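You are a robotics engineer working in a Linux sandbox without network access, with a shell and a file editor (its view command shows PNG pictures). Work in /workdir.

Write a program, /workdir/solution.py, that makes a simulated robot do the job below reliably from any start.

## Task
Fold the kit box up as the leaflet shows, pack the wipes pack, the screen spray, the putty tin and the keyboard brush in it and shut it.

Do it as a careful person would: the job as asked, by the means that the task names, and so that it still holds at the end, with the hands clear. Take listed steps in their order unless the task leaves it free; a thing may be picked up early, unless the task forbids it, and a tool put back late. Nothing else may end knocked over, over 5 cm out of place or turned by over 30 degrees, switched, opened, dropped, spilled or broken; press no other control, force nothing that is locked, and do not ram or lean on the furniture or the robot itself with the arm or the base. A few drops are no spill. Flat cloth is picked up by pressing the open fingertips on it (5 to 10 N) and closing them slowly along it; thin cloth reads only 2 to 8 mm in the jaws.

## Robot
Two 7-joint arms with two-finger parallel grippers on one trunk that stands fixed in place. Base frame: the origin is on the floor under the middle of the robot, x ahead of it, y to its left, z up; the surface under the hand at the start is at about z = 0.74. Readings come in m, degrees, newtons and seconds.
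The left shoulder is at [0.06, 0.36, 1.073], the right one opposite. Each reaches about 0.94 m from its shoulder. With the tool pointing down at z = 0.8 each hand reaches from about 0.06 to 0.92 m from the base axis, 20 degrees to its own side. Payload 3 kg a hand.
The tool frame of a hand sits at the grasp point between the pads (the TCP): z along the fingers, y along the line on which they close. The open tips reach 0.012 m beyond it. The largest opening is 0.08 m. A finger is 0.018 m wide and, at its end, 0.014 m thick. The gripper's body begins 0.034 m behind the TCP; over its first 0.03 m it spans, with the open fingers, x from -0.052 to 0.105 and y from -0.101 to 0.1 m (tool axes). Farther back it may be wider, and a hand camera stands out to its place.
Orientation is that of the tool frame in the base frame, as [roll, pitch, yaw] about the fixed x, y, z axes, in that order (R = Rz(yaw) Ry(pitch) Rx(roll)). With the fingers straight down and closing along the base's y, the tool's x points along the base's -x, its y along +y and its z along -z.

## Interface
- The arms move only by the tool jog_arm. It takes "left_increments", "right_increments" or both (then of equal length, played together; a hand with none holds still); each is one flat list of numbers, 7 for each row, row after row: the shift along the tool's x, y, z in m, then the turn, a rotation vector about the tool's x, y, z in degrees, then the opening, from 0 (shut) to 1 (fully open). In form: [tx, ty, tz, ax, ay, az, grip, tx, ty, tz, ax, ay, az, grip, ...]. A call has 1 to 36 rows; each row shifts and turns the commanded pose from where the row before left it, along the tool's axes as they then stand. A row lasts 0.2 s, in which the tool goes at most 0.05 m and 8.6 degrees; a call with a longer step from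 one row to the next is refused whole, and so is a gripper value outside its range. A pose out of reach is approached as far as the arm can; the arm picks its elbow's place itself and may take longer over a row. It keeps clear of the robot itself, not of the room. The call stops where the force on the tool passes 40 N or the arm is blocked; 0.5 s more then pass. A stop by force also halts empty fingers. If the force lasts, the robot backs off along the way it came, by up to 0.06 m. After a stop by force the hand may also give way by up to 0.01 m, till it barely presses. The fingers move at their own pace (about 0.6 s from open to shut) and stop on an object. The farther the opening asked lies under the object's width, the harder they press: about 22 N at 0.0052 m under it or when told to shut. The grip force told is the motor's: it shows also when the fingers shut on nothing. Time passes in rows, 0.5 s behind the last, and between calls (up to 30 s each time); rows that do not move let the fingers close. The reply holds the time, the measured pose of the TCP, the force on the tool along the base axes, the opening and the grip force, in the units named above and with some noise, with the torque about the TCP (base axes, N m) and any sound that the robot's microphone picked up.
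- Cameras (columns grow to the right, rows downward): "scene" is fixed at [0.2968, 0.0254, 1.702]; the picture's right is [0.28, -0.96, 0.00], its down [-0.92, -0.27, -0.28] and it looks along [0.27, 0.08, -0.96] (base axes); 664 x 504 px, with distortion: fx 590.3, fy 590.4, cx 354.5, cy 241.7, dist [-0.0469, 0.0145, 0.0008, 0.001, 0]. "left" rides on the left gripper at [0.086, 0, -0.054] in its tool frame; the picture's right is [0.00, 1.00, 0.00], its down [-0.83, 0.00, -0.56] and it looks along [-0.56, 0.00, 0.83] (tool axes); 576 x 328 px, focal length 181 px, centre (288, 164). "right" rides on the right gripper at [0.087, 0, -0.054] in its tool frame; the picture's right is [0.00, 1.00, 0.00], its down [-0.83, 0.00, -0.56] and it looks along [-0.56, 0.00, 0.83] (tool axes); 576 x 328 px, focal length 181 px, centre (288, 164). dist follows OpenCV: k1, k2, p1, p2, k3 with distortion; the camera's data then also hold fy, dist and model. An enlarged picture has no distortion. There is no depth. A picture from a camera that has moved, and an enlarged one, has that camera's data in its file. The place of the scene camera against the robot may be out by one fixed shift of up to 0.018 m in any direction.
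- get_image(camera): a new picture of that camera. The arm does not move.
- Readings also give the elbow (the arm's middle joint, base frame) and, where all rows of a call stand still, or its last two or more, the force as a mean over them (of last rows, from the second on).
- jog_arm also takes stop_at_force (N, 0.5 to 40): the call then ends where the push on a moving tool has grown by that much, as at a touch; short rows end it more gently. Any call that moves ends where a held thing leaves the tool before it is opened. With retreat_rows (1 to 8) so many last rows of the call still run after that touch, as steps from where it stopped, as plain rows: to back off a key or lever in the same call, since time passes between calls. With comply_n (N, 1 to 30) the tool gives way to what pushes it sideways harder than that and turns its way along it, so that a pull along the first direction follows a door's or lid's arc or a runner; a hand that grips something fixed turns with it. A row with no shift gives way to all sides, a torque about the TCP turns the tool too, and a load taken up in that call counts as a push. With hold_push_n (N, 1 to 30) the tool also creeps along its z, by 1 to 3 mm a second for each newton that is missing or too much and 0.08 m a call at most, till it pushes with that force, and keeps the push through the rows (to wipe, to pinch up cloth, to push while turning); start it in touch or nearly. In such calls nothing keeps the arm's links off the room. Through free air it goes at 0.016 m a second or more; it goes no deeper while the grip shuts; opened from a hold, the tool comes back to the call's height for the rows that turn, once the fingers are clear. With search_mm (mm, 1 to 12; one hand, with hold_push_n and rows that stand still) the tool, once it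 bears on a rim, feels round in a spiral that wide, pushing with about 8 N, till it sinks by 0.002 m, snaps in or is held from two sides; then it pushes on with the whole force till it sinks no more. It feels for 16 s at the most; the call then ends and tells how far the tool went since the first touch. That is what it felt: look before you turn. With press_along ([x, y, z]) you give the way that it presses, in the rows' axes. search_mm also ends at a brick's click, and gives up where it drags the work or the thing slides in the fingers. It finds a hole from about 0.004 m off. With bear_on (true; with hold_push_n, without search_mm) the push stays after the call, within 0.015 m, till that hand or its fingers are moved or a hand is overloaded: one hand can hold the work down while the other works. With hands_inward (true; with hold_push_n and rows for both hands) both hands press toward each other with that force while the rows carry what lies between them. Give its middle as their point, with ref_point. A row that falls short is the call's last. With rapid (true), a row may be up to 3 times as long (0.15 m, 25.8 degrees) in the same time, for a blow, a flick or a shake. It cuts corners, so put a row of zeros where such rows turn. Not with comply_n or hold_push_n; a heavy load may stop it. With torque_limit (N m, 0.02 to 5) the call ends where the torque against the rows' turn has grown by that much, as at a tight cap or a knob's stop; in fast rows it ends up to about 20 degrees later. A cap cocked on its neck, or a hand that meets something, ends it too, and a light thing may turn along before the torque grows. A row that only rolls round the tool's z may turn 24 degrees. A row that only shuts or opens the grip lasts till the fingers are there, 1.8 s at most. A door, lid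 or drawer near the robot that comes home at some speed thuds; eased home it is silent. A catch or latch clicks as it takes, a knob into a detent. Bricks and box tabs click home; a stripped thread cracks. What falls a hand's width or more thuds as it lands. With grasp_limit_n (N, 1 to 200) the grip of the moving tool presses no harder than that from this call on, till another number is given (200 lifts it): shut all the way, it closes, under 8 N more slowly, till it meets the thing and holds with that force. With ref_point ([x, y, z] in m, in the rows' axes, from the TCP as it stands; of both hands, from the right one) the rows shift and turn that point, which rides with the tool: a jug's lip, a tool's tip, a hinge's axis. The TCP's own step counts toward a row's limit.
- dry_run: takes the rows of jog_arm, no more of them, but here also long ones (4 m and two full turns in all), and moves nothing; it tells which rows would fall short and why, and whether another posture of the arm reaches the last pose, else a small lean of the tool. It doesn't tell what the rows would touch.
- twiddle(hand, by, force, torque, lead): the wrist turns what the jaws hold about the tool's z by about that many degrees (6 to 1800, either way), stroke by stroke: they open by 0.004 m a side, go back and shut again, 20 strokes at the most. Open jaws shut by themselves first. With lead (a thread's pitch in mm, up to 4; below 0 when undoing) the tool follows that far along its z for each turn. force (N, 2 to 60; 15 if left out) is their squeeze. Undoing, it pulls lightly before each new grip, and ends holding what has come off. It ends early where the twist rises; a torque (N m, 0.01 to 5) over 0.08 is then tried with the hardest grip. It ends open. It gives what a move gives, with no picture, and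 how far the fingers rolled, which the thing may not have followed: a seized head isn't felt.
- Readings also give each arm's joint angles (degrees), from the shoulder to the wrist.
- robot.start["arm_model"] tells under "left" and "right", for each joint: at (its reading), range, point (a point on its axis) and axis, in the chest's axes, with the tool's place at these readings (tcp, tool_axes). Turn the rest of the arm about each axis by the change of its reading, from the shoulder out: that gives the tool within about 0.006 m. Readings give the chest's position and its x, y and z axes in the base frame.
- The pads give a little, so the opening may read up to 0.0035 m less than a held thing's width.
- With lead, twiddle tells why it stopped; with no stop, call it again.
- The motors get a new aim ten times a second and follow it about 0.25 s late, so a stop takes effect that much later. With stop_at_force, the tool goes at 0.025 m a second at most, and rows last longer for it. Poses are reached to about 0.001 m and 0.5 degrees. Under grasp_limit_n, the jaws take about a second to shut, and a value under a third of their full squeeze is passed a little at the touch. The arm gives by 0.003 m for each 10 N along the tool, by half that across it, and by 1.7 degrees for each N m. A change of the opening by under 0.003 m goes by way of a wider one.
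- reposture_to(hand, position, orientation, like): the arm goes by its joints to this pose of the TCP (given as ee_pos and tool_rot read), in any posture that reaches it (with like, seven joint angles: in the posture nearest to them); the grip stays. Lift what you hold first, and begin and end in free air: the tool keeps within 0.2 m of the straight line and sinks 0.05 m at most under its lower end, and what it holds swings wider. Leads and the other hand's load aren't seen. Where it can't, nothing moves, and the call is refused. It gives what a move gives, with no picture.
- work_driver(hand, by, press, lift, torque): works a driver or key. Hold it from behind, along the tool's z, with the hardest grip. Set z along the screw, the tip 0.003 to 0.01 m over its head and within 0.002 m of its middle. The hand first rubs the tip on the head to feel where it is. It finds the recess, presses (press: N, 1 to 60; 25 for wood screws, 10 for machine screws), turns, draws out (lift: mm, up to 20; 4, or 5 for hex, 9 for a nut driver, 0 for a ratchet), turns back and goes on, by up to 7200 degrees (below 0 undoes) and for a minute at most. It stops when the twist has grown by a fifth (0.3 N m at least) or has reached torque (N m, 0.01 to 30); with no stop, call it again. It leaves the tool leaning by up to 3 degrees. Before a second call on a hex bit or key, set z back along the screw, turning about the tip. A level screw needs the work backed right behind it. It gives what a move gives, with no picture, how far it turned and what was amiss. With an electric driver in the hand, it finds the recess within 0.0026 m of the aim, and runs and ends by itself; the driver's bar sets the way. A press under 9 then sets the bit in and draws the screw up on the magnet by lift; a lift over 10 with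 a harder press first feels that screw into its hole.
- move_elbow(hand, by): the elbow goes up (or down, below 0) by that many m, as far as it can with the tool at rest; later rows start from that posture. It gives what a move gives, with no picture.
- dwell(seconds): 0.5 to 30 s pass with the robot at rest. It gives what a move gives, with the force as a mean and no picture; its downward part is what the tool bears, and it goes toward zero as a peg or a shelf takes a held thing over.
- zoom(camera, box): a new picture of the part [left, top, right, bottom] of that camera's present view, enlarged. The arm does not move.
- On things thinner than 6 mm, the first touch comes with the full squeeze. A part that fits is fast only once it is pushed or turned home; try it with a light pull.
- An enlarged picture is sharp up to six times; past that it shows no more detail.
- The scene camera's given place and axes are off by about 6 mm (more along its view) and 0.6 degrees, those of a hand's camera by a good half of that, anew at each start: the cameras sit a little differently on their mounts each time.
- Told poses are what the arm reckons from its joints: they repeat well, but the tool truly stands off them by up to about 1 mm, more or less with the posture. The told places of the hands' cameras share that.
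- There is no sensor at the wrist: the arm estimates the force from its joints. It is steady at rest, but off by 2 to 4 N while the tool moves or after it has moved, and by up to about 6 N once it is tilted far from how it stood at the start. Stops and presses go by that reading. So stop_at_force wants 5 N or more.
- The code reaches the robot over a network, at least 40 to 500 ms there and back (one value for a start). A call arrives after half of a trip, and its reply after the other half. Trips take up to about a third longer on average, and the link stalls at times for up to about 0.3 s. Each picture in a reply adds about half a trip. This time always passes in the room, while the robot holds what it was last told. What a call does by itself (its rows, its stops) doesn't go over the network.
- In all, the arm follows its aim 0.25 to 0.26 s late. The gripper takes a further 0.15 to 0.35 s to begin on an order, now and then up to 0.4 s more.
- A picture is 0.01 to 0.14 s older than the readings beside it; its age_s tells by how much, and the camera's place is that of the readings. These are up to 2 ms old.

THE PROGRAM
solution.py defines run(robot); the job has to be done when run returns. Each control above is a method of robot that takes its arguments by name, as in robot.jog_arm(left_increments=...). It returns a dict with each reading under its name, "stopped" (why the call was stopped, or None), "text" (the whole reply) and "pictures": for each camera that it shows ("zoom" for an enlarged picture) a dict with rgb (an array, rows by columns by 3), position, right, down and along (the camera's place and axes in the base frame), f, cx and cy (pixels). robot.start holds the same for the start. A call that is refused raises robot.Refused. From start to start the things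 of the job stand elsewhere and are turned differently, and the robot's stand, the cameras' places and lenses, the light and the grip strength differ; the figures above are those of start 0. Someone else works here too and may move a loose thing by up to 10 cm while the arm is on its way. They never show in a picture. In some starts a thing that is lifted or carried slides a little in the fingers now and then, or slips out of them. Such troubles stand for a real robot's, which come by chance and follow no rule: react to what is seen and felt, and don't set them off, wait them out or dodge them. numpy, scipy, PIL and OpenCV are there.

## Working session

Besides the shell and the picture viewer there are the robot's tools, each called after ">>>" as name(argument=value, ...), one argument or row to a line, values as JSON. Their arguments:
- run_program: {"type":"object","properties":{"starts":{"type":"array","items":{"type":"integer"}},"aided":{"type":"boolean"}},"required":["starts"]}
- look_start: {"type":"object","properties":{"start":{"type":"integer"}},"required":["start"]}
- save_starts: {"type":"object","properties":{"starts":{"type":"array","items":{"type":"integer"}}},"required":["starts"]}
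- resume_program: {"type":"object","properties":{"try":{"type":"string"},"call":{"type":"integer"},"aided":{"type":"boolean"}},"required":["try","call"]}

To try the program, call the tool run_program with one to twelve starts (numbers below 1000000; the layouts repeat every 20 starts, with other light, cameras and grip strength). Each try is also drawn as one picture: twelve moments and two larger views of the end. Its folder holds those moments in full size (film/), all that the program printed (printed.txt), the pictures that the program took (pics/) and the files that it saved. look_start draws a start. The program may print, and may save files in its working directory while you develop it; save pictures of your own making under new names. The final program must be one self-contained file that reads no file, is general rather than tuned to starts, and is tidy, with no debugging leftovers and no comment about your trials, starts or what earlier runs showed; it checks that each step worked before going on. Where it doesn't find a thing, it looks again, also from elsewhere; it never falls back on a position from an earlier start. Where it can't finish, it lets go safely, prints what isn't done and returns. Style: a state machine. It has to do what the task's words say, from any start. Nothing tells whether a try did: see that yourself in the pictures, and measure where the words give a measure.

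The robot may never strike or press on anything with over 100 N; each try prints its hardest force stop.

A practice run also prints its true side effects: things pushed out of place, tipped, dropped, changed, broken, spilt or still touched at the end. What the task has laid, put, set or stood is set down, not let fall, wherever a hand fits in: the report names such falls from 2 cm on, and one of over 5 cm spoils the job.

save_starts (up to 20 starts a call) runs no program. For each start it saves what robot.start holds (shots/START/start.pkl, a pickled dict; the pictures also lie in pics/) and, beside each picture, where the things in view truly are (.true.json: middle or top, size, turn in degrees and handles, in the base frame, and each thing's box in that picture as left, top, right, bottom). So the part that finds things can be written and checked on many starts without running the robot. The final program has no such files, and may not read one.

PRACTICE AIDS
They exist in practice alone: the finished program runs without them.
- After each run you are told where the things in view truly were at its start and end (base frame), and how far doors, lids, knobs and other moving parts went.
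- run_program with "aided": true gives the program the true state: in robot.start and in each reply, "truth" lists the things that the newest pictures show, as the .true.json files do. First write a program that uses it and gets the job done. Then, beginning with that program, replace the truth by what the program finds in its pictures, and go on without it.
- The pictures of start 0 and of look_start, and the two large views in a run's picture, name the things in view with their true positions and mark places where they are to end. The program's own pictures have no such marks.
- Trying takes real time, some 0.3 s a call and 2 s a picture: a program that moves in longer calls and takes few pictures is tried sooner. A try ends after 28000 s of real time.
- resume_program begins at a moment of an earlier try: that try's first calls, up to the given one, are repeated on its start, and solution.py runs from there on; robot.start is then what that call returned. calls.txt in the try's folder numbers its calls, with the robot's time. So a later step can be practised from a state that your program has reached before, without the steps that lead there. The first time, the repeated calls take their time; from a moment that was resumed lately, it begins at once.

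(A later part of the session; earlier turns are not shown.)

View /workdir/tmp/m2.png

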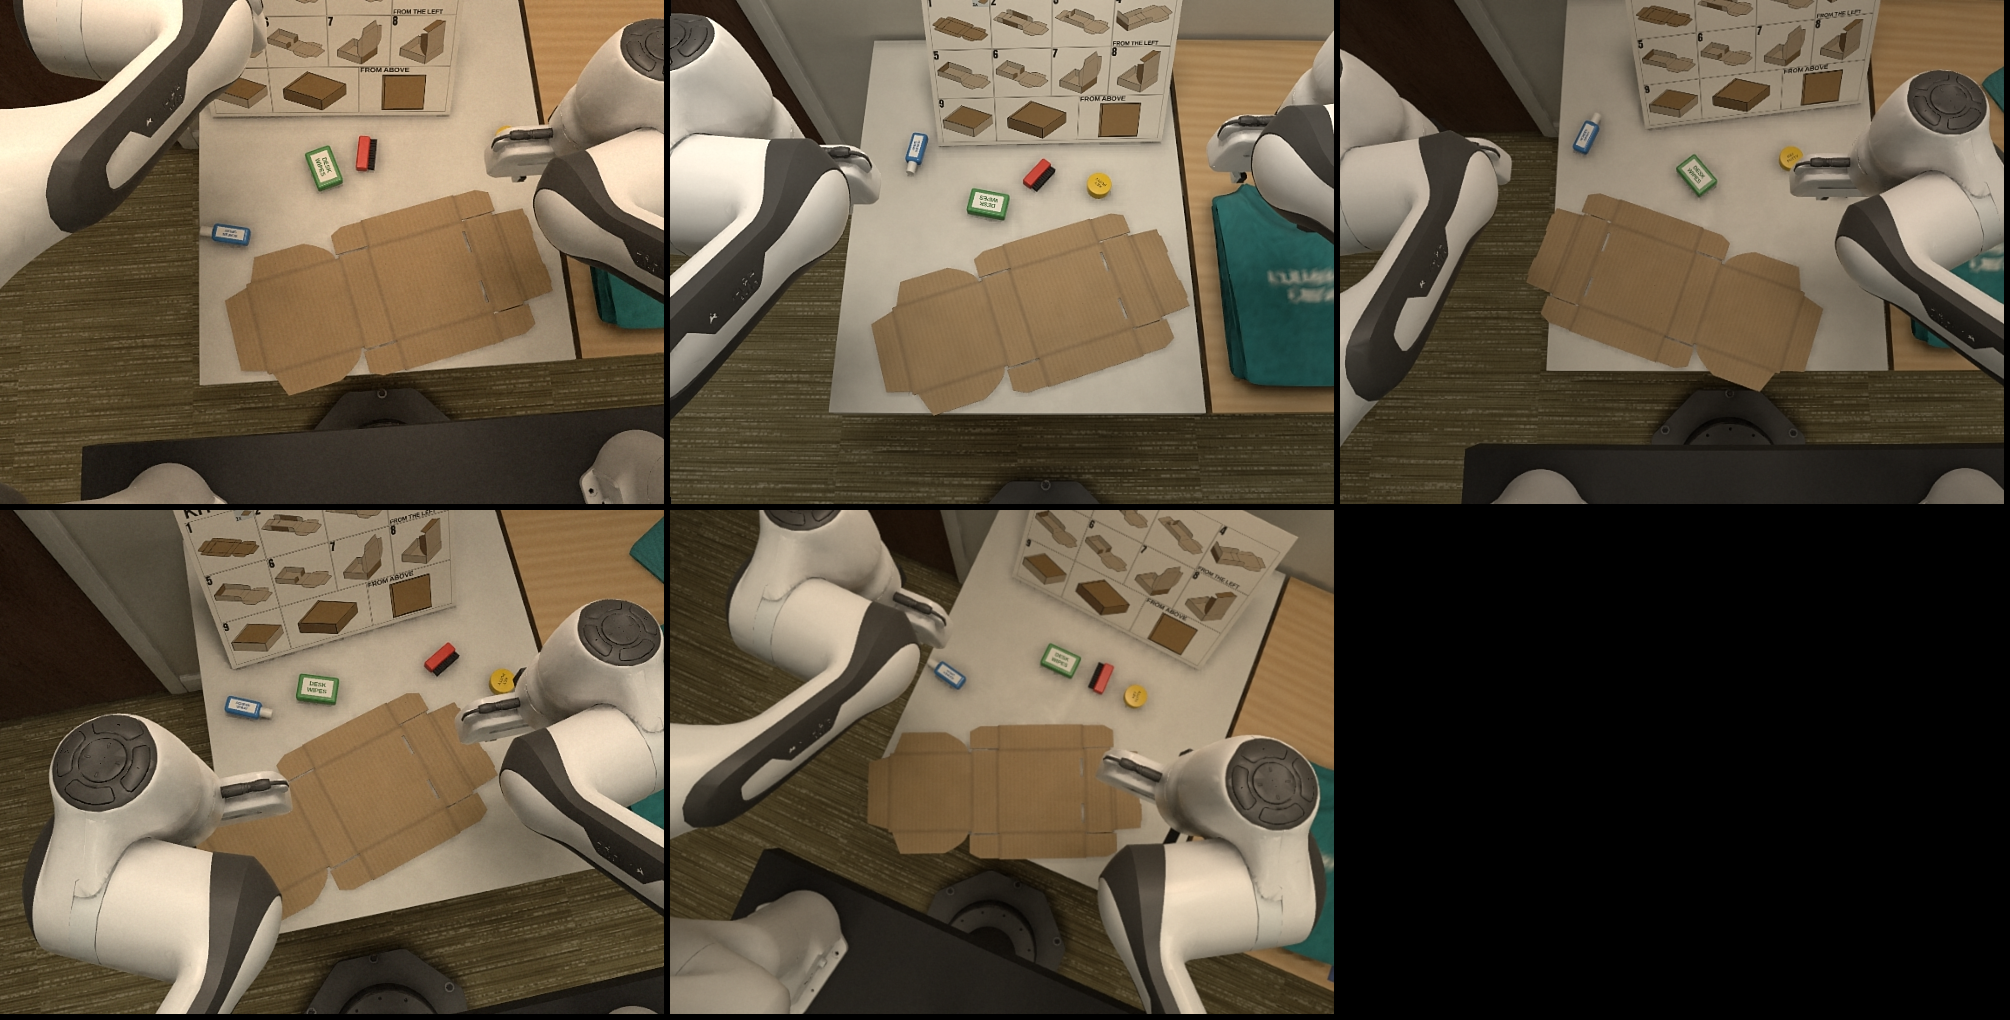

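View /workdir/tmp/m3.png

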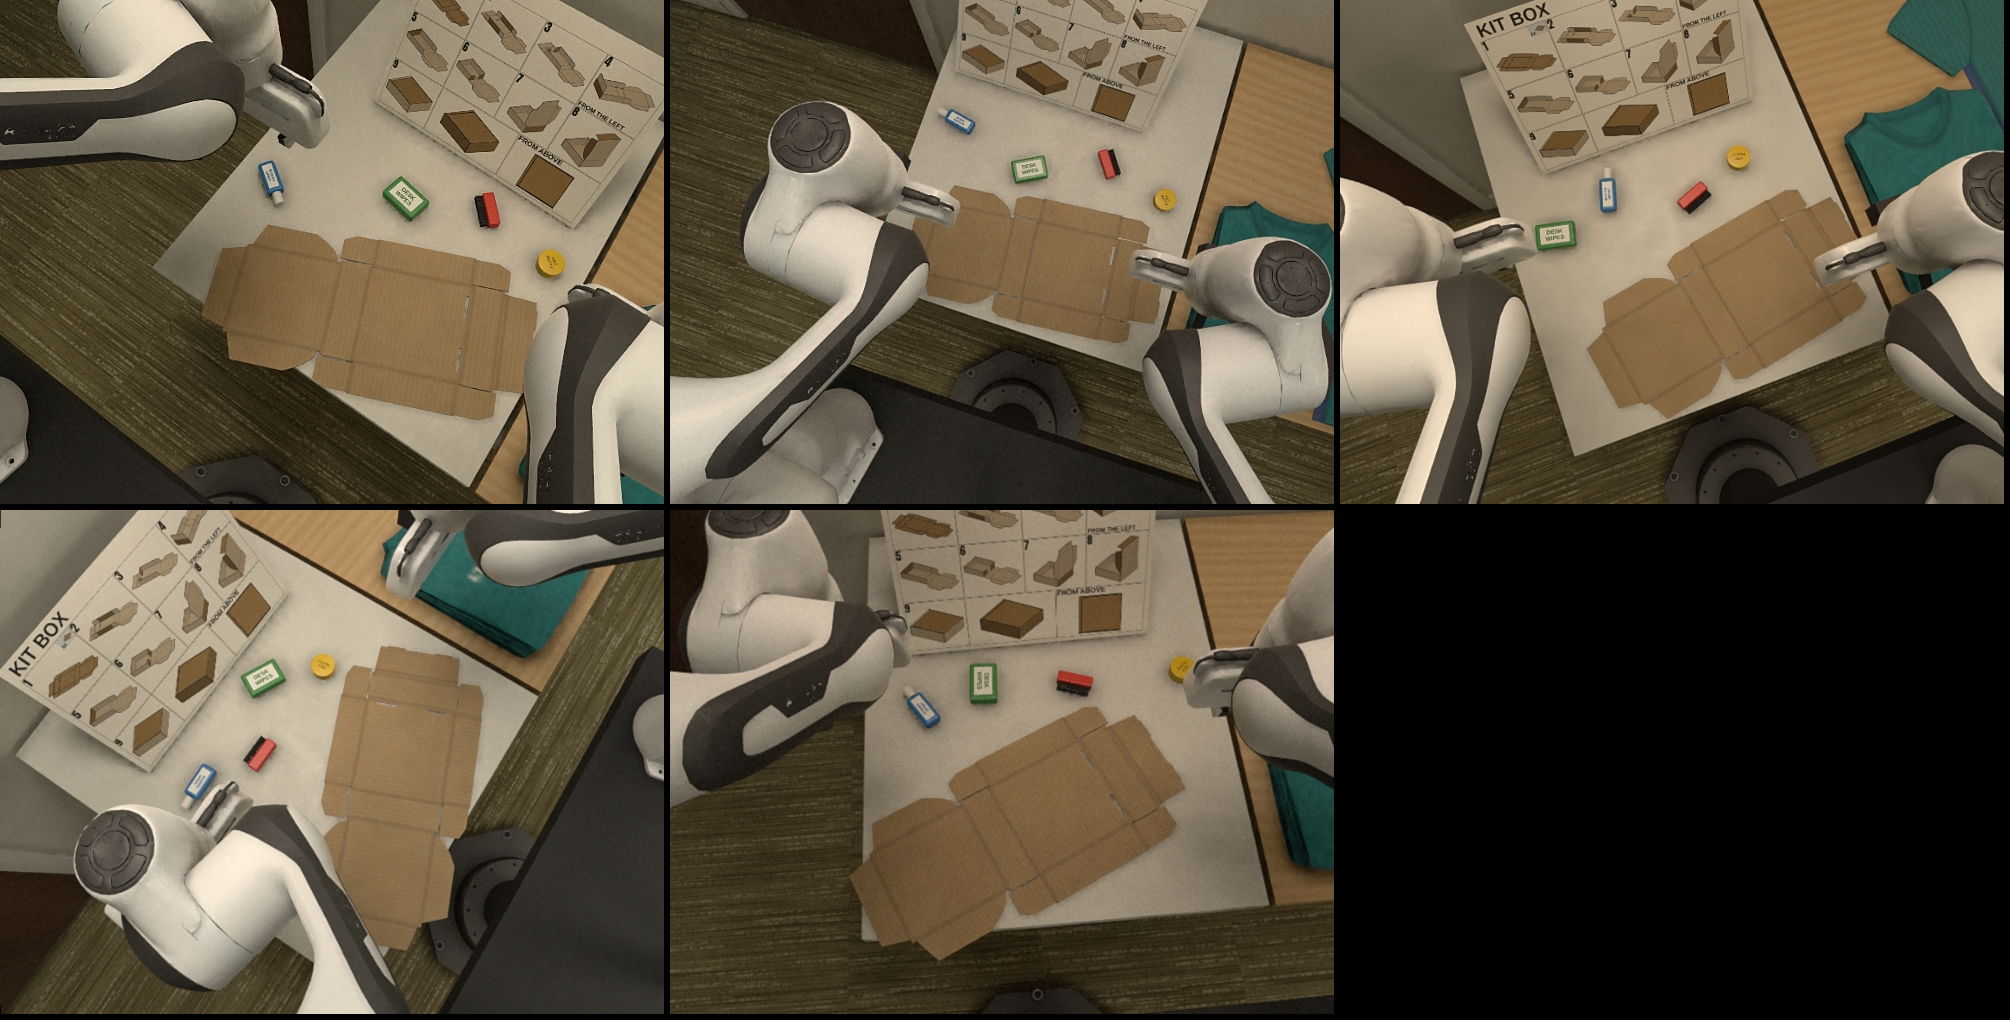

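```bash
cd /workdir; cat > solution.py <<'EOF'
import numpy as np, json
from PIL import Image
def run(robot):
    print(json.dumps(robot.start.get('truth'), default=str))
    print([m for m in dir(robot) if not m.startswith('_')])
    r = robot.zoom(camera='scene', box=[210,0,465,160])
    print(r['text']); print({k:v for k,v in r['pictures']['zoom'].items() if k!='rgb'}, r['pictures']['zoom']['rgb'].shape)
    for b in ([215,20,335,85],[330,10,455,80],[220,65,340,125],[330,60,450,120]):
        r = robot.zoom(camera='scene', box=b)
    r = robot.jog_arm(left_increments=[0,0.04,0,0,0,0,1]*5, right_increments=[0,-0.04,0,0,0,0,1]*5)
    print(r['text']); print(r.keys(), r['pictures'].keys())
    r = robot.zoom(camera='scene', box=[180,190,480,380])
    r = robot.zoom(camera='scene', box=[350,220,470,370])
    r = robot.zoom(camera='scene', box=[180,200,320,350])
    r = robot.get_image(camera='scene')
    print(r['text']); print(r.keys(), r['pictures'].keys())
    print(json.dumps(r.get('truth'), default=str))
EOF
```

```text
(no output)
```

>>> run_program(
  starts=[1],
  aided=true,
)

```text
start 1: the program ran to its end; ended at 7 s after 10 calls; force stops 0; side effects: none; picture: runs/002_start1/film.png
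truly, at the start (base frame, m): kit box middle [0.563, 0.041, 0.741], turned -6.0 degrees; wipes pack middle [0.794, 0.116, 0.75], turned 81.0 degrees; kit box inside top [0.563, 0.043, 0.743], turned -6.0 degrees; screen spray middle [0.781, 0.29, 0.75], turned 24.0 degrees; putty tin middle [0.743, -0.104, 0.75], turned -140.0 degrees; keyboard brush middle [0.803, -0.006, 0.749], turned -148.0 degrees; kit box inner wall middle [0.546, -0.122, 0.741], turned to 0.0 degrees (shut 90.0, open 0.0); kit box wall top middle [0.549, -0.095, 0.741], turned to -0.0 degrees (shut 90.0, open 0.0); kit box front wall middle [0.552, -0.067, 0.741], turned to -0.0 degrees (shut 90.0, open 0.0); kit box left front ear middle [0.449, -0.057, 0.741], turned to -0.0 degrees (shut 90.0, open 0.0); kit box lid middle [0.586, 0.252, 0.741], turned to 0.0 degrees (shut 90.0, open 0.0); kit box lid flap middle [0.596, 0.351, 0.741], turned to 0.0 degrees (shut 90.0, open 0.0); kit box right front ear middle [0.655, -0.079, 0.741], turned to -0.0 degrees (shut 90.0, open 0.0); kit box right lid wing middle [0.679, 0.246, 0.741], turned to 0.0 degrees (shut 90.0, open 0.0); kit box left lid wing middle [0.493, 0.265, 0.741], turned to 0.0 degrees (shut 90.0, open 0.0); kit box back wall middle [0.575, 0.149, 0.741], turned to -0.0 degrees (shut 90.0, open 0.0)
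truly, at the end (base frame, m): kit box middle [0.563, 0.041, 0.741], turned -6.0 degrees; wipes pack middle [0.794, 0.116, 0.75], turned 81.0 degrees; kit box inside top [0.563, 0.043, 0.743], turned -6.0 degrees; screen spray middle [0.781, 0.29, 0.75], turned 24.0 degrees; putty tin middle [0.743, -0.104, 0.75], turned -140.0 degrees; keyboard brush middle [0.803, -0.006, 0.749], turned -148.0 degrees; folded teal t-shirt middle [0.614, -0.379, 0.769], turned -89.0 degrees; folded teal t-shirt middle [0.619, -0.372, 0.75], turned -91.0 degrees; kit box lid flap middle [0.596, 0.351, 0.741], turned to 0.0 degrees (shut 90.0, open 0.0); kit box inner wall middle [0.546, -0.122, 0.741], turned to 0.0 degrees (shut 90.0, open 0.0); kit box wall top middle [0.549, -0.095, 0.741], turned to -0.0 degrees (shut 90.0, open 0.0); kit box lid middle [0.586, 0.252, 0.741], turned to 0.0 degrees (shut 90.0, open 0.0); kit box front wall middle [0.552, -0.067, 0.741], turned to -0.0 degrees (shut 90.0, open 0.0); kit box left lid wing middle [0.493, 0.265, 0.741], turned to 0.0 degrees (shut 90.0, open 0.0); kit box right front ear middle [0.655, -0.079, 0.741], turned to -0.0 degrees (shut 90.0, open 0.0); kit box right lid wing middle [0.679, 0.246, 0.741], turned to 0.0 degrees (shut 90.0, open 0.0)
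truly, parts that move: kit box inner wall turns from 90 (shut) to 0 (open) degrees: 0 at the start, 0 to 0 on the way, 0 at the end; kit box wall top turns from 90 (shut) to 0 (open) degrees: -0 at the start, -0 to -0 on the way, -0 at the end; kit box front wall turns from 90 (shut) to 0 (open) degrees: -0 at the start, -0 to -0 on the way, -0 at the end; kit box left front ear turns from 90 (shut) to 0 (open) degrees: -0 at the start, -0 to -0 on the way, -0 at the end; kit box lid turns from 90 (shut) to 0 (open) degrees: 0 at the start, 0 to 0 on the way, 0 at the end; kit box lid flap turns from 90 (shut) to 0 (open) degrees: 0 at the start, 0 to 0 on the way, 0 at the end; kit box right front ear turns from 90 (shut) to 0 (open) degrees: -0 at the start, -0 to -0 on the way, -0 at the end; kit box right lid wing turns from 90 (shut) to 0 (open) degrees: 0 at the start, 0 to 0 on the way, 0 at the end
"tilt": 0, "foot_top_z": [0.74, 0.76]}, {"name": "kit box inside", "top": [0.563, 0.043, 0.743], "size": [0.131, 0.131], "yaw": -6.0}, {"name": "screen spray", "centre": [0.781, 0.29, 0.75], "size": [0.03, 0.083, 0.02], "yaw": 24.0, "tilt": 0, "foot_top_z": [0.74, 0.76]}, {"name": "putty tin", "centre": [0.743, -0.104, 0.75], "size": [0.044, 0.044, 0.021], "yaw": -140.0, "tilt": 0, "foot_top_z": [0.74, 0.761]}, {"name": "keyboard brush", "centre": [0.803, -0.006, 0.749], "size": [0.06, 0.032, 0.018], "yaw": -148.0, "tilt": 0, "foot_top_z": [0.74, 0.758]}, {"name": "folded teal t-shirt", "centre": [0.614, -0.379, 0.769], "size": [0.286, 0.372, 0.02], "yaw": -89.0, "tilt": 0, "foot_top_z": [0.76, 0.779]}, {"name": "folded teal t-shirt", "centre": [0.619, -0.372, 0.75], "size": [0.286, 0.372, 0.02], "yaw": -91.0, "tilt": 0, "foot_top_z": [0.74, 0.76]}, {"name": "kit box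 lid flap", "centre": [0.596, 0.351, 0.741], "handles": [[0.598, 0.364, 0.741]], "moves": "turns", "axis": [0.99, -0.11, 0.0], "pivot": [0.594, 0.331, 0.741], "now": 0.0, "shut_open": [90.0, 0.0]}, {"name": "kit box inner wall", "centre": [0.546, -0.122, 0.741], "handles": [[0.544, -0.138, 0.741]], "moves": "turns", "axis": [-0.99, 0.11, 0.0], "pivot": [0.549, -0.098, 0.741], "now": 0.0, "shut_open": [90.0, 0.0]}, {"name": "kit box wall top", "centre": [0.549, -0.095, 0.741], "moves": "turns", "axis": [-0.99, 0.11, 0.0], "pivot": [0.549, -0.091, 0.741], "now": -0.0, "shut_open": [90.0, 0.0]}, {"name": "kit box lid", "centre": [0.586, 0.252, 0.741], "moves": "turns", "axis": [0.99, -0.11, 0.0], "pivot": [0.577, 0.174, 0.741], "now": 0.0, "shut_open": [90.0, 0.0]}, {"name": "kit box front wall", "centre": [0.552, -0.067, 0.741], "moves": "turns", "axis": [-0.99, 0.11, 0.0], "pivot": [0.554, -0.042, 0.741], "now": -0.0, "shut_open": [90.0, 0.0]}, {"name": "kit box left lid wing", "centre": [0.493, 0.265, 0.741], "handles": [[0.48, 0.278, 0.741]], "moves": "turns", "axis": [0.11, 0.99, 0.0], "pivot": [0.512, 0.26, 0.741], "now": 0.0, "shut_open": [90.0, 0.0]}, {"name": "kit box right front ear", "centre": [0.655, -0.079, 0.741], "handles": [[0.648, -0.101, 0.741]], "moves": "turns", "axis": [-0.99, 0.11, 0.0], "pivot": [0.658, -0.05, 0.741], "now": -0.0, "shut_open": [90.0, 0.0]}, {"name": "kit box right lid wing", "centre": [0.679, 0.246, 0.741], "handles": [[0.694, 0.255, 0.741]], "moves": "turns", "axis": [-0.11, -0.99, 0.0], "pivot": [0.66, 0.245, 0.741], "now": 0.0, "shut_open": [90.0, 0.0]}]
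```

```bash
cd /workdir; ls -R runs/002_start1 | head -50; cat runs/002_start1/calls.txt; cut -c1-600 runs/002_start1/printed.txt | head -120
```

```text
runs/002_start1:
calls.txt
film
film.png
pics
printed.txt
solution.py

runs/002_start1/film:
00_0s.png
01_0s.png
02_5s.png
03_5s.png
04_5s.png
05_5s.png
06_6s.png
07_6s.png
08_6s.png
09_6s.png
10_7s.png
11_7s.png

runs/002_start1/pics:
000_left.json
000_left.png
000_right.json
000_right.png
000_scene.json
000_scene.png
001_zoom.json
001_zoom.png
002_zoom.json
002_zoom.png
003_zoom.json
003_zoom.png
004_zoom.json
004_zoom.png
005_zoom.json
005_zoom.png
007_zoom.json
007_zoom.png
008_zoom.json
008_zoom.png
010_zoom.json
010_zoom.png
011_scene.json
011_scene.png
1 0.2 s zoom
2 0.8 s zoom
3 1.4 s zoom
4 1.9 s zoom
5 2.5 s zoom
6 4.5 s jog_arm
7 4.9 s zoom
8 5.4 s zoom
9 5.9 s zoom
10 6.5 s get_image
[{"name": "kit box", "centre": [0.563, 0.041, 0.741], "size": [0.158, 0.168, 0.003], "yaw": -6.0, "tilt": 0, "foot_top_z": [0.74, 0.743]}, {"name": "wipes pack", "centre": [0.794, 0.116, 0.75], "size": [0.07, 0.046, 0.02], "yaw": 81.0, "tilt": 0, "foot_top_z": [0.74, 0.76]}, {"name": "kit box inside", "top": [0.563, 0.043, 0.743], "size": [0.131, 0.131], "yaw": -6.0}, {"name": "screen spray", "centre": [0.781, 0.29, 0.75], "size": [0.03, 0.083, 0.02], "yaw": 24.0, "tilt": 0, "foot_top_z": [0.74, 0.76]}, {"name": "putty tin", "centre": [0.743, -0.104, 0.75], "size": [0.044, 0.044, 0.021], "yaw"
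['Refused', 'start']
2.56 times; it has an f, cx and cy of its own
{'position': array([0.4821, 0.0321, 1.6952]), 'right': array([ 0.0629, -0.998 ,  0.    ]), 'down': array([-0.9811, -0.0619, -0.1836]), 'along': array([ 0.1832,  0.0116, -0.983 ]), 'f': 1148.6, 'cx': 377.1, 'cy': 672.1, 'age_s': 0.032} (504, 664, 3)
t: 4.5
left_ee_pos: [0.5903, 0.496, 1.0395]
left_tool_rot: [-179.8, 0.0, 180.0]
left_ft_force: [0.2, -1.8, -0.3]
left_wrist_torque: [0.18, 0.06, -0.03]
left_width: 0.08
left_grasp_force: 0.0
left_joint angles: [-6.0, 1.9, -8.5, 121.1, 0.5, 57.1, -14.8]
left_elbow: [0.1499, 0.3819, 1.386]
right_ee_pos: [0.538, -0.339, 1.015]
right_tool_rot: [179.8, 0.0, -179.9]
right_ft_force: [0.2, 0.2, 0.7]
right_wrist_torque: [-0.1, 0.08, 0.14]
right_width: 0.08
right_grasp_force: 0.0
right_joint angles: [7.2, -7.8, -4.6, 136.4, -0.6, 51.4, 2.8]
right_elbow: [0.0989, -0.3619, 1.3969]
left joints allow a turn about the tool's z of: [190.0, -130.0]
right joints allow a turn about the tool's z of: [110.0, -210.0]
chest position: [0.0, -0.0001, 1.073]
chest axes: [[1.0, -0.0001, 0.0], [0.0001, 1.0, 0.0], [0.0, 0.0, 1.0]]
dict_keys(['stopped', 'text', 't', 'left_ee_pos', 'left_tool_rot', 'left_ft_force', 'left_wrist_torque', 'left_width', 'left_grasp_force', 'left_joint angles', 'left_elbow', 'right_ee_pos', 'right_tool_rot', 'right_ft_force', 'right_wrist_torque', 'right_width', 'right_grasp_force', 'right_joint angles', 'right_elbow', "left joints allow a turn about the tool's z of", "right joints allow a turn about the tool's z of", 'chest position', 'chest axes', 'truth', 'pictures']) dict_keys([])
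taken
dict_keys(['stopped', 'text', 'taken', 'truth', 'pictures']) dict_keys(['scene'])
[{"name": "kit box", "centre": [0.563, 0.041, 0.741], "size": [0.158, 0.168, 0.003], "yaw": -6.0, "tilt": 0, "foot_top_z": [0.74, 0.743]}, {"name": "wipes pack", "centre": [0.794, 0.116, 0.75], "size": [0.07, 0.046, 0.02], "yaw": 81.0, "tilt": 0, "foot_top_z": [0.74, 0.76]}, {"name": "kit box inside", "top": [0.563, 0.043, 0.743], "size": [0.131, 0.131], "yaw": -6.0}, {"name": "screen spray", "centre": [0.781, 0.29, 0.75], "size": [0.03, 0.083, 0.02], "yaw": 24.0, "tilt": 0, "foot_top_z": [0.74, 0.76]}, {"name": "putty tin", "centre": [0.743, -0.104, 0.75], "size": [0.044, 0.044, 0.021], "yaw"
```

```bash
cd /workdir; python3 -c "
from PIL import Image
W=Image.new('RGB',(1330,1010))
for i in range(4):
    W.paste(Image.open(f'runs/002_start1/pics/00{i+2}_zoom.png'),((i%2)*665,(i//2)*505))
W.save('tmp/a.png')
W=Image.new('RGB',(1330,1010))
for i,n in enumerate(['001','007','008','010']):
    W.paste(Image.open(f'runs/002_start1/pics/{n}_zoom.png'),((i%2)*665,(i//2)*505))
W.save('tmp/b.png')
"
```

```text
(no output)
```

View /workdir/tmp/a.png

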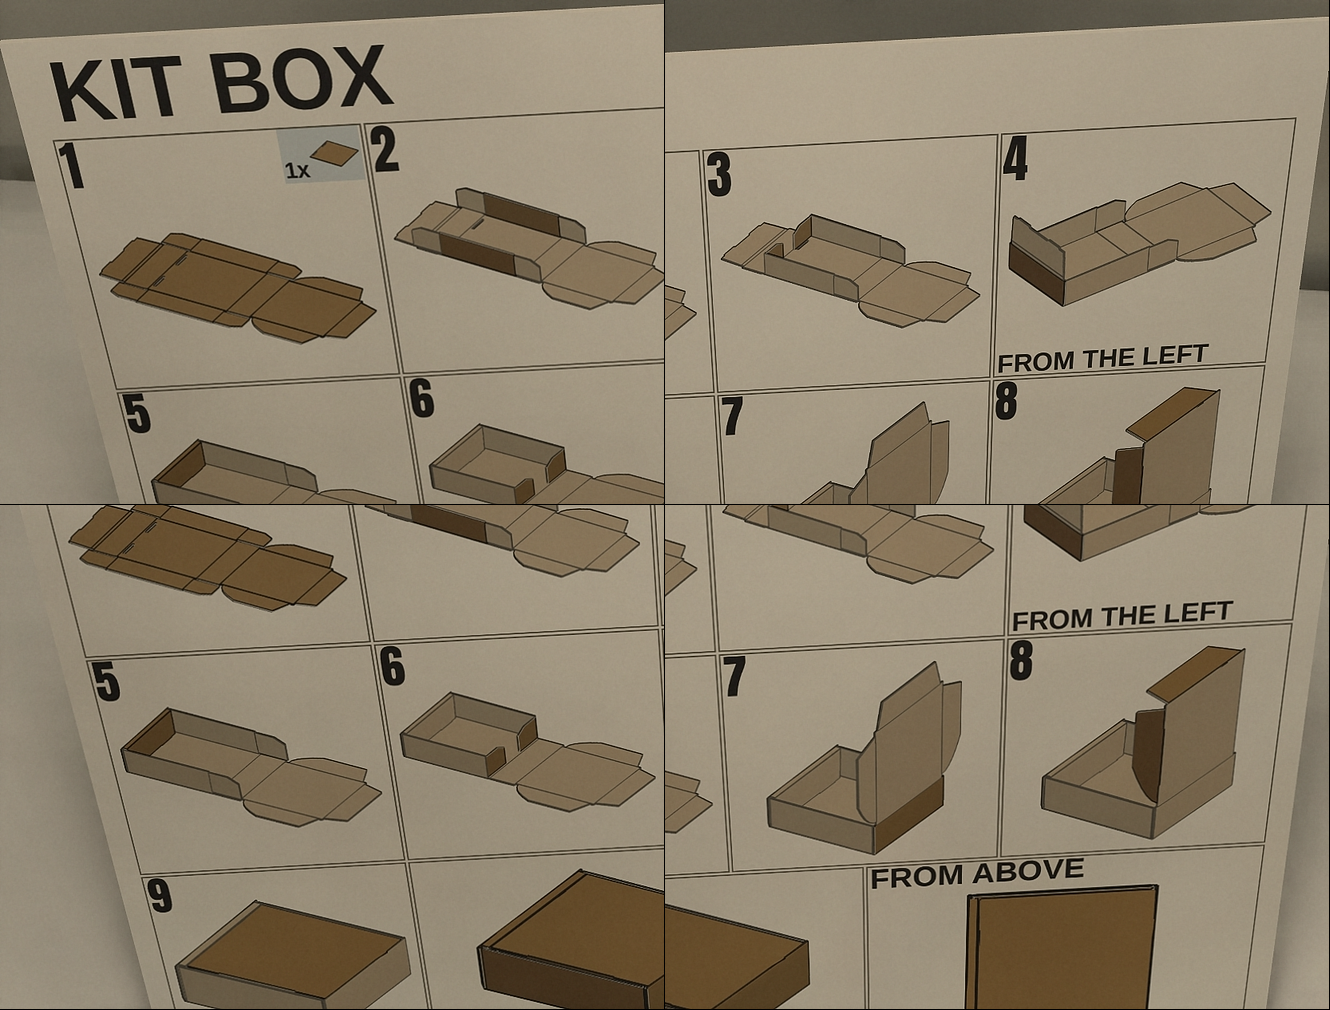

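View /workdir/tmp/b.png

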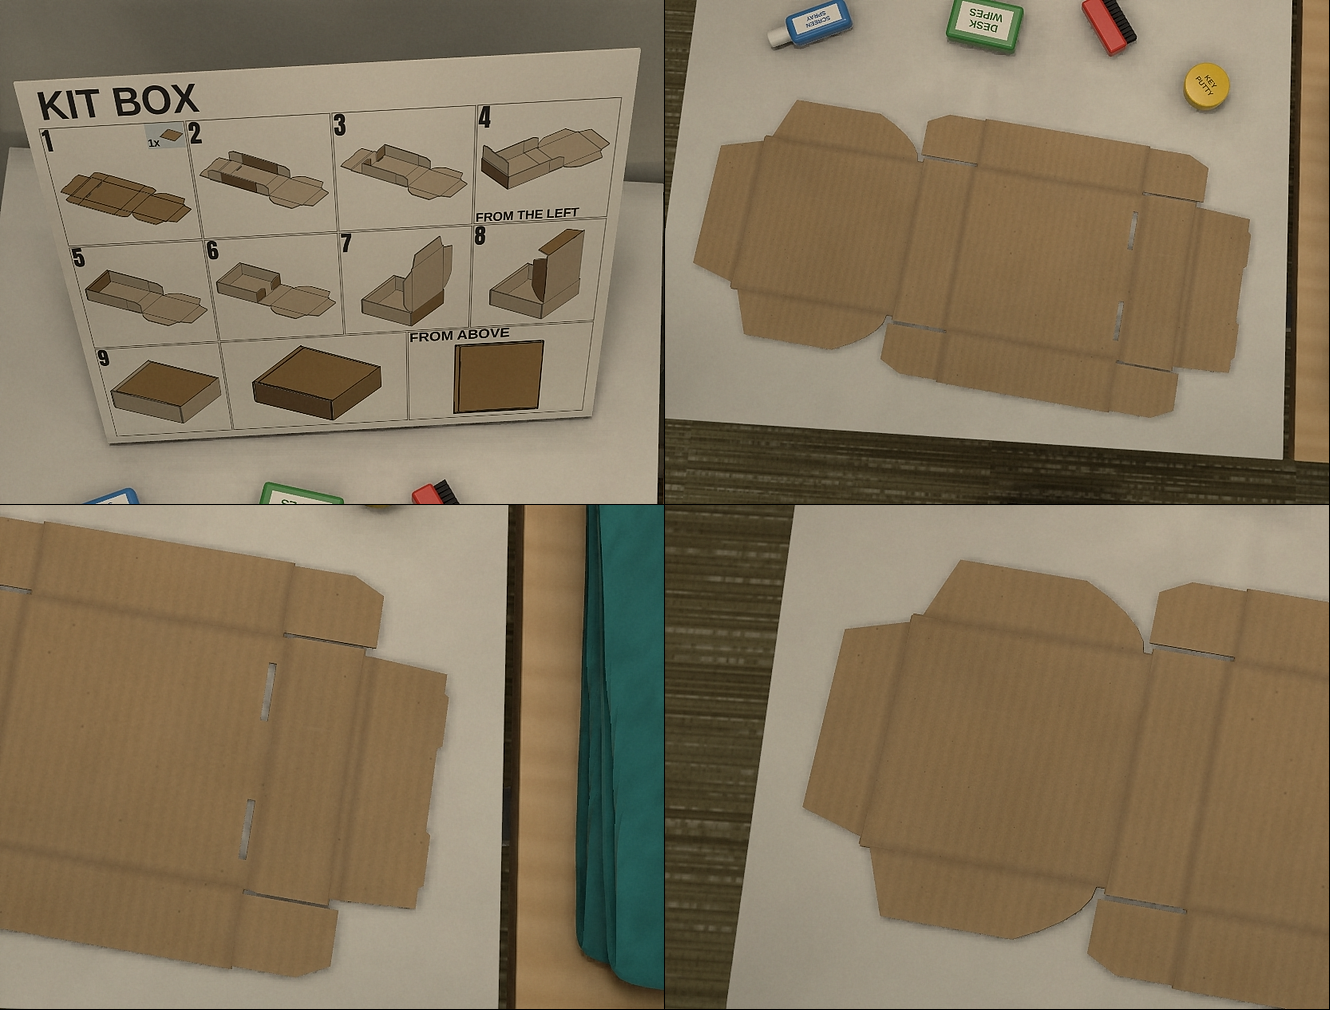

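View /workdir/runs/002_start1/film.png

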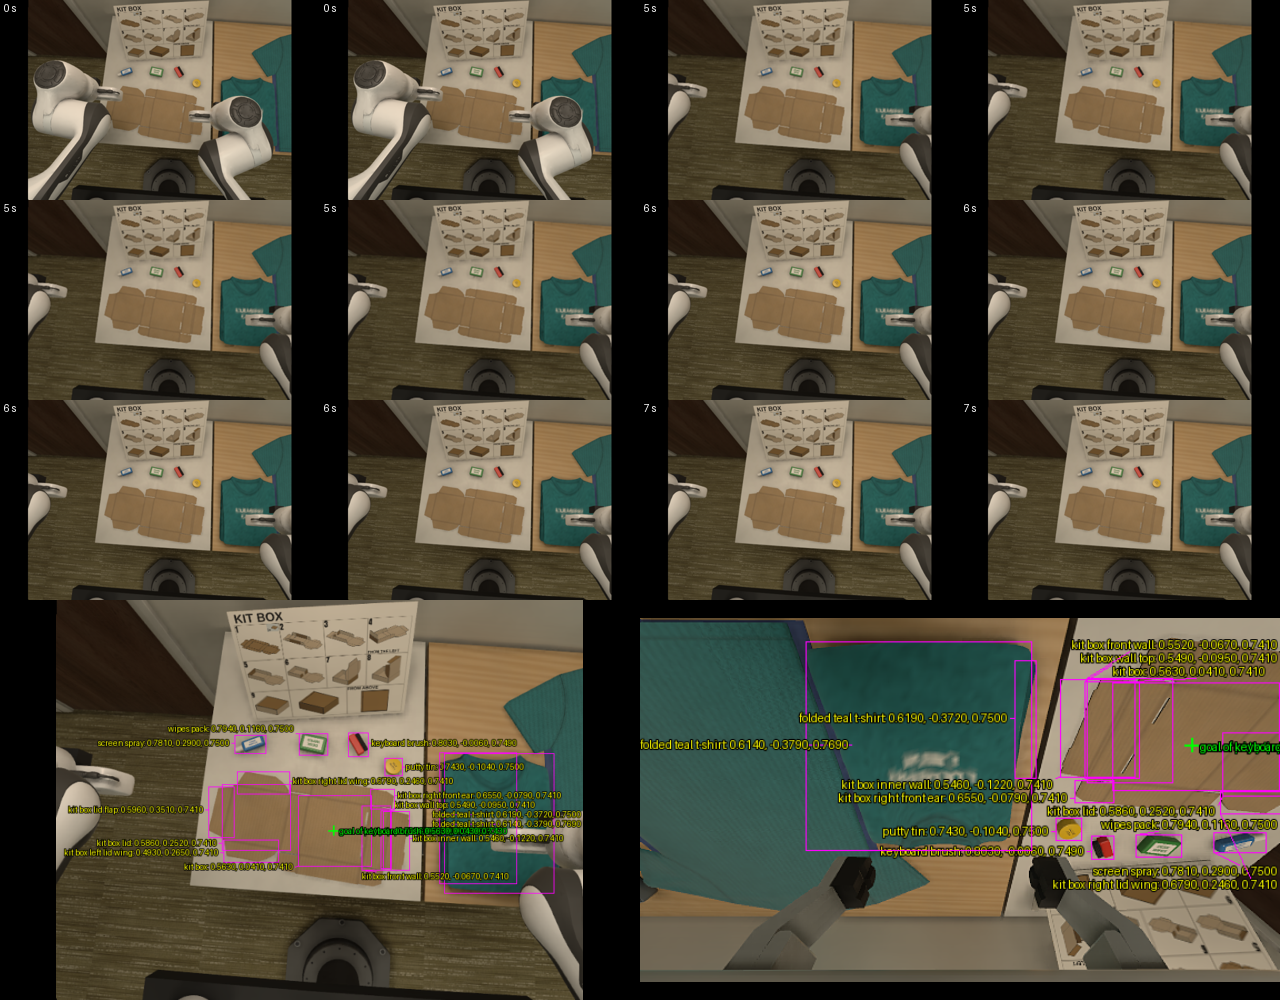

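```bash
cd /workdir; cat > tmp/geo.py <<'EOF'
import json, numpy as np, collections
A=collections.defaultdict(list)
for s in range(20):
    T={}
    for c in ['scene','left','right']:
        for t in json.load(open(f'shots/{s}/pics/000_{c}.true.json'))['things']: T[t['name']]=t
    b=T['kit box']; c=np.array(b['centre'])
    # yaw from lid
    far=[T[n]['centre'] for n in ('kit box lid flap','kit box lid') if n in T][0]
    near=[T[n]['centre'] for n in ('kit box inner wall','kit box front wall','kit box') if n in T][0]
    d=np.array(far)-near
    yaw=np.arctan2(d[1],d[0])-np.pi/2
    print(s, np.degrees(yaw), b['yaw'])
    R=np.array([[np.cos(yaw),-np.sin(yaw),0],[np.sin(yaw),np.cos(yaw),0],[0,0,1]])
    for n,t in T.items():
        if n.startswith('kit box'):
            for k in ('centre','pivot','top'):
                if k in t: A[n,k].append(R.T@(np.array(t[k])-c))
            if 'handles' in t: A[n,'handle'].append(R.T@(np.array(t['handles'][0])-c))
            if 'axis' in t: A[n,'axis'].append(R.T@(np.array(t['axis']))/1000)
for k in sorted(A): print(k,len(A[k]),np.round(np.mean(A[k],0)*1000,1),np.round(np.std(A[k],0)*1000,1))
EOF
python3 tmp/geo.py
```

```text
0 28.341512466710007 28.0
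1 -6.034226943876114 -6.0
2 30.343248884239582 30.0
3 18.098201687325542 18.0
4 25.05335508671569 25.0
5 -17.4832792147434 -18.0
6 -19.060318726466026 -19.0
7 21.999272763232455 22.0
8 15.382066308129591 15.0
9 31.74715045739108 32.0Traceback (most recent call last):
  File "/workdir/tmp/geo.py", line 9, in <module>
    far=[T[n]['centre'] for n in ('kit box lid flap','kit box lid') if n in T][0]
        ~~~~~~~~~~~~~~~~~~~~~~~~~~~~~~~~~~~~~~~~~~~~~~~~~~~~~~~~~~~~~~~~~~~~~~^^^
IndexError: list index out of range
```

```bash
cd /workdir; cat > tmp/geo.py <<'EOF'
import json, numpy as np, collections
A=collections.defaultdict(list)
for s in range(20):
    T={}
    for c in ['scene','left','right']:
        for t in json.load(open(f'shots/{s}/pics/000_{c}.true.json'))['things']: T[t['name']]=t
    b=T['kit box']; c=np.array(b['centre'])
    try:
        far=[T[n]['centre'] for n in ('kit box lid flap','kit box lid') if n in T][0]
        near=[T[n]['centre'] for n in ('kit box inner wall','kit box front wall','kit box') if n in T][0]
    except IndexError: continue
    d=np.array(far)-near
    yaw=np.arctan2(d[1],d[0])-np.pi/2
    R=np.array([[np.cos(yaw),-np.sin(yaw),0],[np.sin(yaw),np.cos(yaw),0],[0,0,1]])
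    for n,t in T.items():
        if n.startswith('kit box'):
            for k in ('centre','pivot','top'):
                if k in t: A[n,k].append(R.T@(np.array(t[k])-c))
            if 'handles' in t: A[n,'handle'].append(R.T@(np.array(t['handles'][0])-c))
            if 'axis' in t: A[n,'axis'].append(R.T@(np.array(t['axis']))/1000)
for k in sorted(A): print(k,len(A[k]),np.round(np.mean(A[k],0)*1000,1),np.round(np.std(A[k],0)*1000,1))
EOF
python3 tmp/geo.py
```

```text
('kit box', 'centre') 18 [0. 0. 0.] [0. 0. 0.]
('kit box back wall', 'axis') 8 [1. 0. 0.] [0. 0. 0.]
('kit box back wall', 'centre') 8 [  0.  108.6   0. ] [0.5 0.3 0. ]
('kit box back wall', 'pivot') 8 [ 0.1 84.   0. ] [0.4 0.3 0. ]
('kit box front wall', 'axis') 18 [-1. -0.  0.] [0. 0. 0.]
('kit box front wall', 'centre') 18 [  -0.  -108.8    0. ] [0.4 0.4 0. ]
('kit box front wall', 'pivot') 18 [  0.  -84.1   0. ] [0.3 0.4 0. ]
('kit box inner wall', 'axis') 18 [-1. -0.  0.] [0. 0. 0.]
('kit box inner wall', 'centre') 18 [ 1.000e-01 -1.642e+02  0.000e+00] [0.3 0.4 0. ]
('kit box inner wall', 'handle') 18 [   0.  -180.3    0. ] [0.5 0.3 0. ]
('kit box inner wall', 'pivot') 18 [ 1.000e-01 -1.399e+02  0.000e+00] [0.4 0.5 0. ]
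('kit box inside', 'top') 18 [-0.   1.7  2. ] [0.5 0.5 0. ]
('kit box left back ear', 'axis') 2 [1. 0. 0.] [0. 0. 0.]
('kit box left back ear', 'centre') 2 [-103.7  107.9    0. ] [0.2 0.1 0. ]
('kit box left back ear', 'handle') 2 [-93.9 128.3   0. ] [0.2 0.  0. ]
('kit box left back ear', 'pivot') 2 [-104.6   80.1    0. ] [0.3 0.1 0. ]
('kit box left front ear', 'axis') 14 [-1. -0.  0.] [0. 0. 0.]
('kit box left front ear', 'centre') 14 [-103.4 -109.9    0. ] [0.4 0.3 0. ]
('kit box left front ear', 'handle') 14 [ -93.5 -132.7    0. ] [0.5 0.4 0. ]
('kit box left front ear', 'pivot') 14 [-104.2  -80.8    0. ] [0.4 0.4 0. ]
('kit box left lid wing', 'axis') 7 [-0.  1.  0.] [0. 0. 0.]
('kit box left lid wing', 'centre') 7 [-93.6 215.4   0. ] [0.5 0.3 0. ]
('kit box left lid wing', 'handle') 7 [-107.6  226.6    0. ] [0.2 0.4 0. ]
('kit box left lid wing', 'pivot') 7 [-74.5 212.3   0. ] [0.6 0.2 0. ]
('kit box left side', 'axis') 8 [-0.  1.  0.] [0. 0. 0.]
('kit box left side', 'centre') 8 [-103.5    0.2    0. ] [0.2 0.5 0. ]
('kit box left side', 'pivot') 8 [-78.8  -0.    0. ] [0.4 0.5 0. ]
('kit box lid', 'axis') 17 [1. 0. 0.] [0. 0. 0.]
('kit box lid', 'centre') 17 [2.000e-01 2.122e+02 0.000e+00] [0.4 0.4 0. ]
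('kit box lid', 'pivot') 17 [ -0. 133.   0.] [0.4 0.4 0. ]
('kit box lid flap', 'axis') 12 [ 1. -0.  0.] [0. 0. 0.]
('kit box lid flap', 'centre') 12 [1.00e-01 3.11e+02 0.00e+00] [0.3 0.5 0. ]
('kit box lid flap', 'handle') 12 [1.000e-01 3.242e+02 0.000e+00] [0.4 0.4 0. ]
('kit box lid flap', 'pivot') 12 [  0.  291.1   0. ] [0.4 0.6 0. ]
('kit box right back ear', 'axis') 12 [1. 0. 0.] [0. 0. 0.]
('kit box right back ear', 'centre') 12 [103.7 108.3   0. ] [0.4 0.3 0. ]
('kit box right back ear', 'handle') 12 [ 99.4 129.2   0. ] [0.4 0.3 0. ]
('kit box right back ear', 'pivot') 12 [104.5  80.8   0. ] [0.4 0.4 0. ]
('kit box right front ear', 'axis') 14 [-1. -0.  0.] [0. 0. 0.]
('kit box right front ear', 'centre') 14 [ 103.6 -110.     0. ] [0.4 0.4 0. ]
('kit box right front ear', 'handle') 14 [  99.2 -132.7    0. ] [0.4 0.4 0. ]
('kit box right front ear', 'pivot') 14 [104.2 -80.6   0. ] [0.3 0.5 0. ]
('kit box right lid wing', 'axis') 16 [ 0. -1.  0.] [0. 0. 0.]
('kit box right lid wing', 'centre') 16 [ 93.6 215.5   0. ] [0.3 0.4 0. ]
('kit box right lid wing', 'handle') 16 [107.5 226.7   0. ] [0.4 0.4 0. ]
('kit box right lid wing', 'pivot') 16 [ 74.6 212.3   0. ] [0.4 0.4 0. ]
('kit box right side', 'axis') 6 [ 0. -1.  0.] [0. 0. 0.]
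('kit box right side', 'centre') 6 [103.8   0.    0. ] [0.2 0.3 0. ]
('kit box right side', 'pivot') 6 [78.8  0.   0. ] [0.3 0.3 0. ]
('kit box wall top', 'axis') 18 [-1. -0.  0.] [0. 0. 0.]
('kit box wall top', 'centre') 18 [ 1.000e-01 -1.368e+02  0.000e+00] [0.4 0.4 0. ]
('kit box wall top', 'pivot') 18 [   0.  -133.2    0. ] [0.5 0.3 0. ]
```

```bash
cd /workdir; pip list 2>/dev/null | head -40; which gcc g++ cc; mkdir -p dev; cat > dev/lib0.py <<'EOF'
import json, math
import numpy as np
from scipy.spatial.transform import Rotation as Rot
np.set_printoptions(precision=1, suppress=True, linewidth=200)
HANDS = ('left', 'right')

def unit(v):
    v = np.asarray(v, float); return v / np.linalg.norm(v)
def rot(axis, deg):
    return Rot.from_rotvec(unit(axis) * math.radians(deg)).as_matrix()
def frame(z, x=None, y=None):
    z = unit(z)
    if x is not None:
        x = unit(np.asarray(x, float) - z * np.dot(x, z)); y = np.cross(z, x)
    else:
        y = unit(np.asarray(y, float) - z * np.dot(y, z)); x = np.cross(y, z)
    return np.column_stack([x, y, z])

class Bot:
    def __init__(s, robot):
        s.r = robot; s.last = robot.start; s.truth = {}
        s.take(robot.start)
        s.cmd = {h: s.pose(h) for h in HANDS}
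        s.grip = {h: min(1.0, s.last[h + '_width'] / 0.08) for h in HANDS}
        for h in HANDS:
            if s.grip[h] < 0.06: s.grip[h] = 0.0
    def take(s, r):
        if 'left_ee_pos' in r: s.last = r
        s.now = {}
        for t in r.get('truth') or []:
            s.truth[t['name']] = t; s.now[t['name']] = t
        return r
    def pose(s, h):
        return np.array(s.last[h + '_ee_pos'], float), Rot.from_euler('xyz', s.last[h + '_tool_rot'], degrees=True).as_matrix()
    def force(s, h): return np.array(s.last[h + '_ft_force'])
    def sync(s, h): s.cmd[h] = s.pose(h)
    def go(s, left=None, right=None, step=0.04, turn=8.0, settle=0, **kw):
        """left/right: list of (p, R[, grip]) way points, played together."""
        way = {h: w for h, w in (('left', left), ('right', right)) if w is not None}
        way = {h: ([w] if isinstance(w, tuple) else list(w)) for h, w in way.items()}
        n = max(len(w) for w in way.values())
        poses = {h: [] for h in way}
        cur = {h: (*s.cmd[h], s.grip[h]) for h in way}
        for i in range(n):
            nxt = {}; k = 1
            for h, w in way.items():
                t = w[min(i, len(w) - 1)]
                p = cur[h][0] if t[0] is None else np.asarray(t[0], float)
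                R = cur[h][1] if t[1] is None else t[1]
                g = t[2] if len(t) > 2 else cur[h][2]
                rv = Rot.from_matrix(cur[h][1].T @ R).as_rotvec()
                nxt[h] = (p, R, g, rv)
                k = max(k, math.ceil(np.linalg.norm(p - cur[h][0]) / step - 1e-6), math.ceil(math.degrees(np.linalg.norm(rv)) / turn - 1e-6))
            for h in way:
                p, R, g, rv = nxt[h]
                for j in range(1, k + 1):
                    poses[h].append((cur[h][0] + (p - cur[h][0]) * j / k, cur[h][1] @ Rot.from_rotvec(rv * j / k).as_matrix(), g))
                cur[h] = (p, R, g)
        for h in way: poses[h] += [poses[h][-1]] * settle
        N = len(next(iter(poses.values())))
        for a in range(0, N, 36):
            args = {}
            for h in way:
                p0, R0 = s.cmd[h]; rows = []
                for p, R, g in poses[h][a:a + 36]:
                    rows += [*(R0.T @ (p - p0)), *np.degrees(Rot.from_matrix(R0.T @ R).as_rotvec()), g]
                    p0, R0 = p, R
                args[h + '_increments'] = [float(v) for v in rows]
                s.cmd[h] = (p0, R0); s.grip[h] = g
            r = s.take(s.r.jog_arm(**args, **kw))
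            extra = [l for l in r['text'].split('\n') if not l.startswith(('t:', 'left_', 'right_', 'chest', 'left joints', 'right joints'))]
            if extra: print('   !', extra)
            if r['stopped'] or 'hold_push_n' in kw or 'comply_n' in kw:
                for h in way: s.sync(h)
            if r['stopped']: break
        return r
    def zoom_at(s, P, half, cam='scene'):
        c = s.scene
        d = np.asarray(P) - c['position']; z = d @ c['along']
        u = c['cx'] + c['f'] * (d @ c['right']) / z; v = c['cy'] + c['f'] * (d @ c['down']) / z
        w = half * c['f'] / z; hh = w * 504 / 664
        u = min(max(u, w), 664 - w); v = min(max(v, hh), 504 - hh)
        return s.take(s.r.zoom(camera=cam, box=[int(u - w), int(v - hh), int(u + w), int(v + hh)]))
EOF
cat > dev/e1.py <<'EOF'
def run(robot):
    b = Bot(robot); b.scene = robot.start['pictures']['scene']
    b.go(left=(b.cmd['left'][0] + [0, 0.2, 0], None))
    P = np.array([0.5, 0.0, 1.0])
    for R in (frame([0, 1, 0], x=[-1, 0, 0]), frame([0, 1, 0], x=[0, 0, 1])):
        r = b.go(right=(P, R, 1.0), settle=2); print(r['text'])
        b.zoom_at(P + [0, -0.08, 0], 0.2)
        b.zoom_at(P + [0, -0.02, 0], 0.075)
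        r = b.go(right=(P, R, 0.0), settle=5)
        b.zoom_at(P + [0, -0.02, 0], 0.075)
    b.take(robot.get_image(camera='right'))
    b.take(robot.zoom(camera='right', box=[230, 200, 346, 280]))
EOF
cat dev/lib0.py dev/e1.py > solution.py
```

```text
which: no gcc in (/usr/local/sbin:/usr/local/bin:/usr/sbin:/usr/bin:/sbin:/bin)
which: no g++ in (/usr/local/sbin:/usr/local/bin:/usr/sbin:/usr/bin:/sbin:/bin)
which: no cc in (/usr/local/sbin:/usr/local/bin:/usr/sbin:/usr/bin:/sbin:/bin)
```

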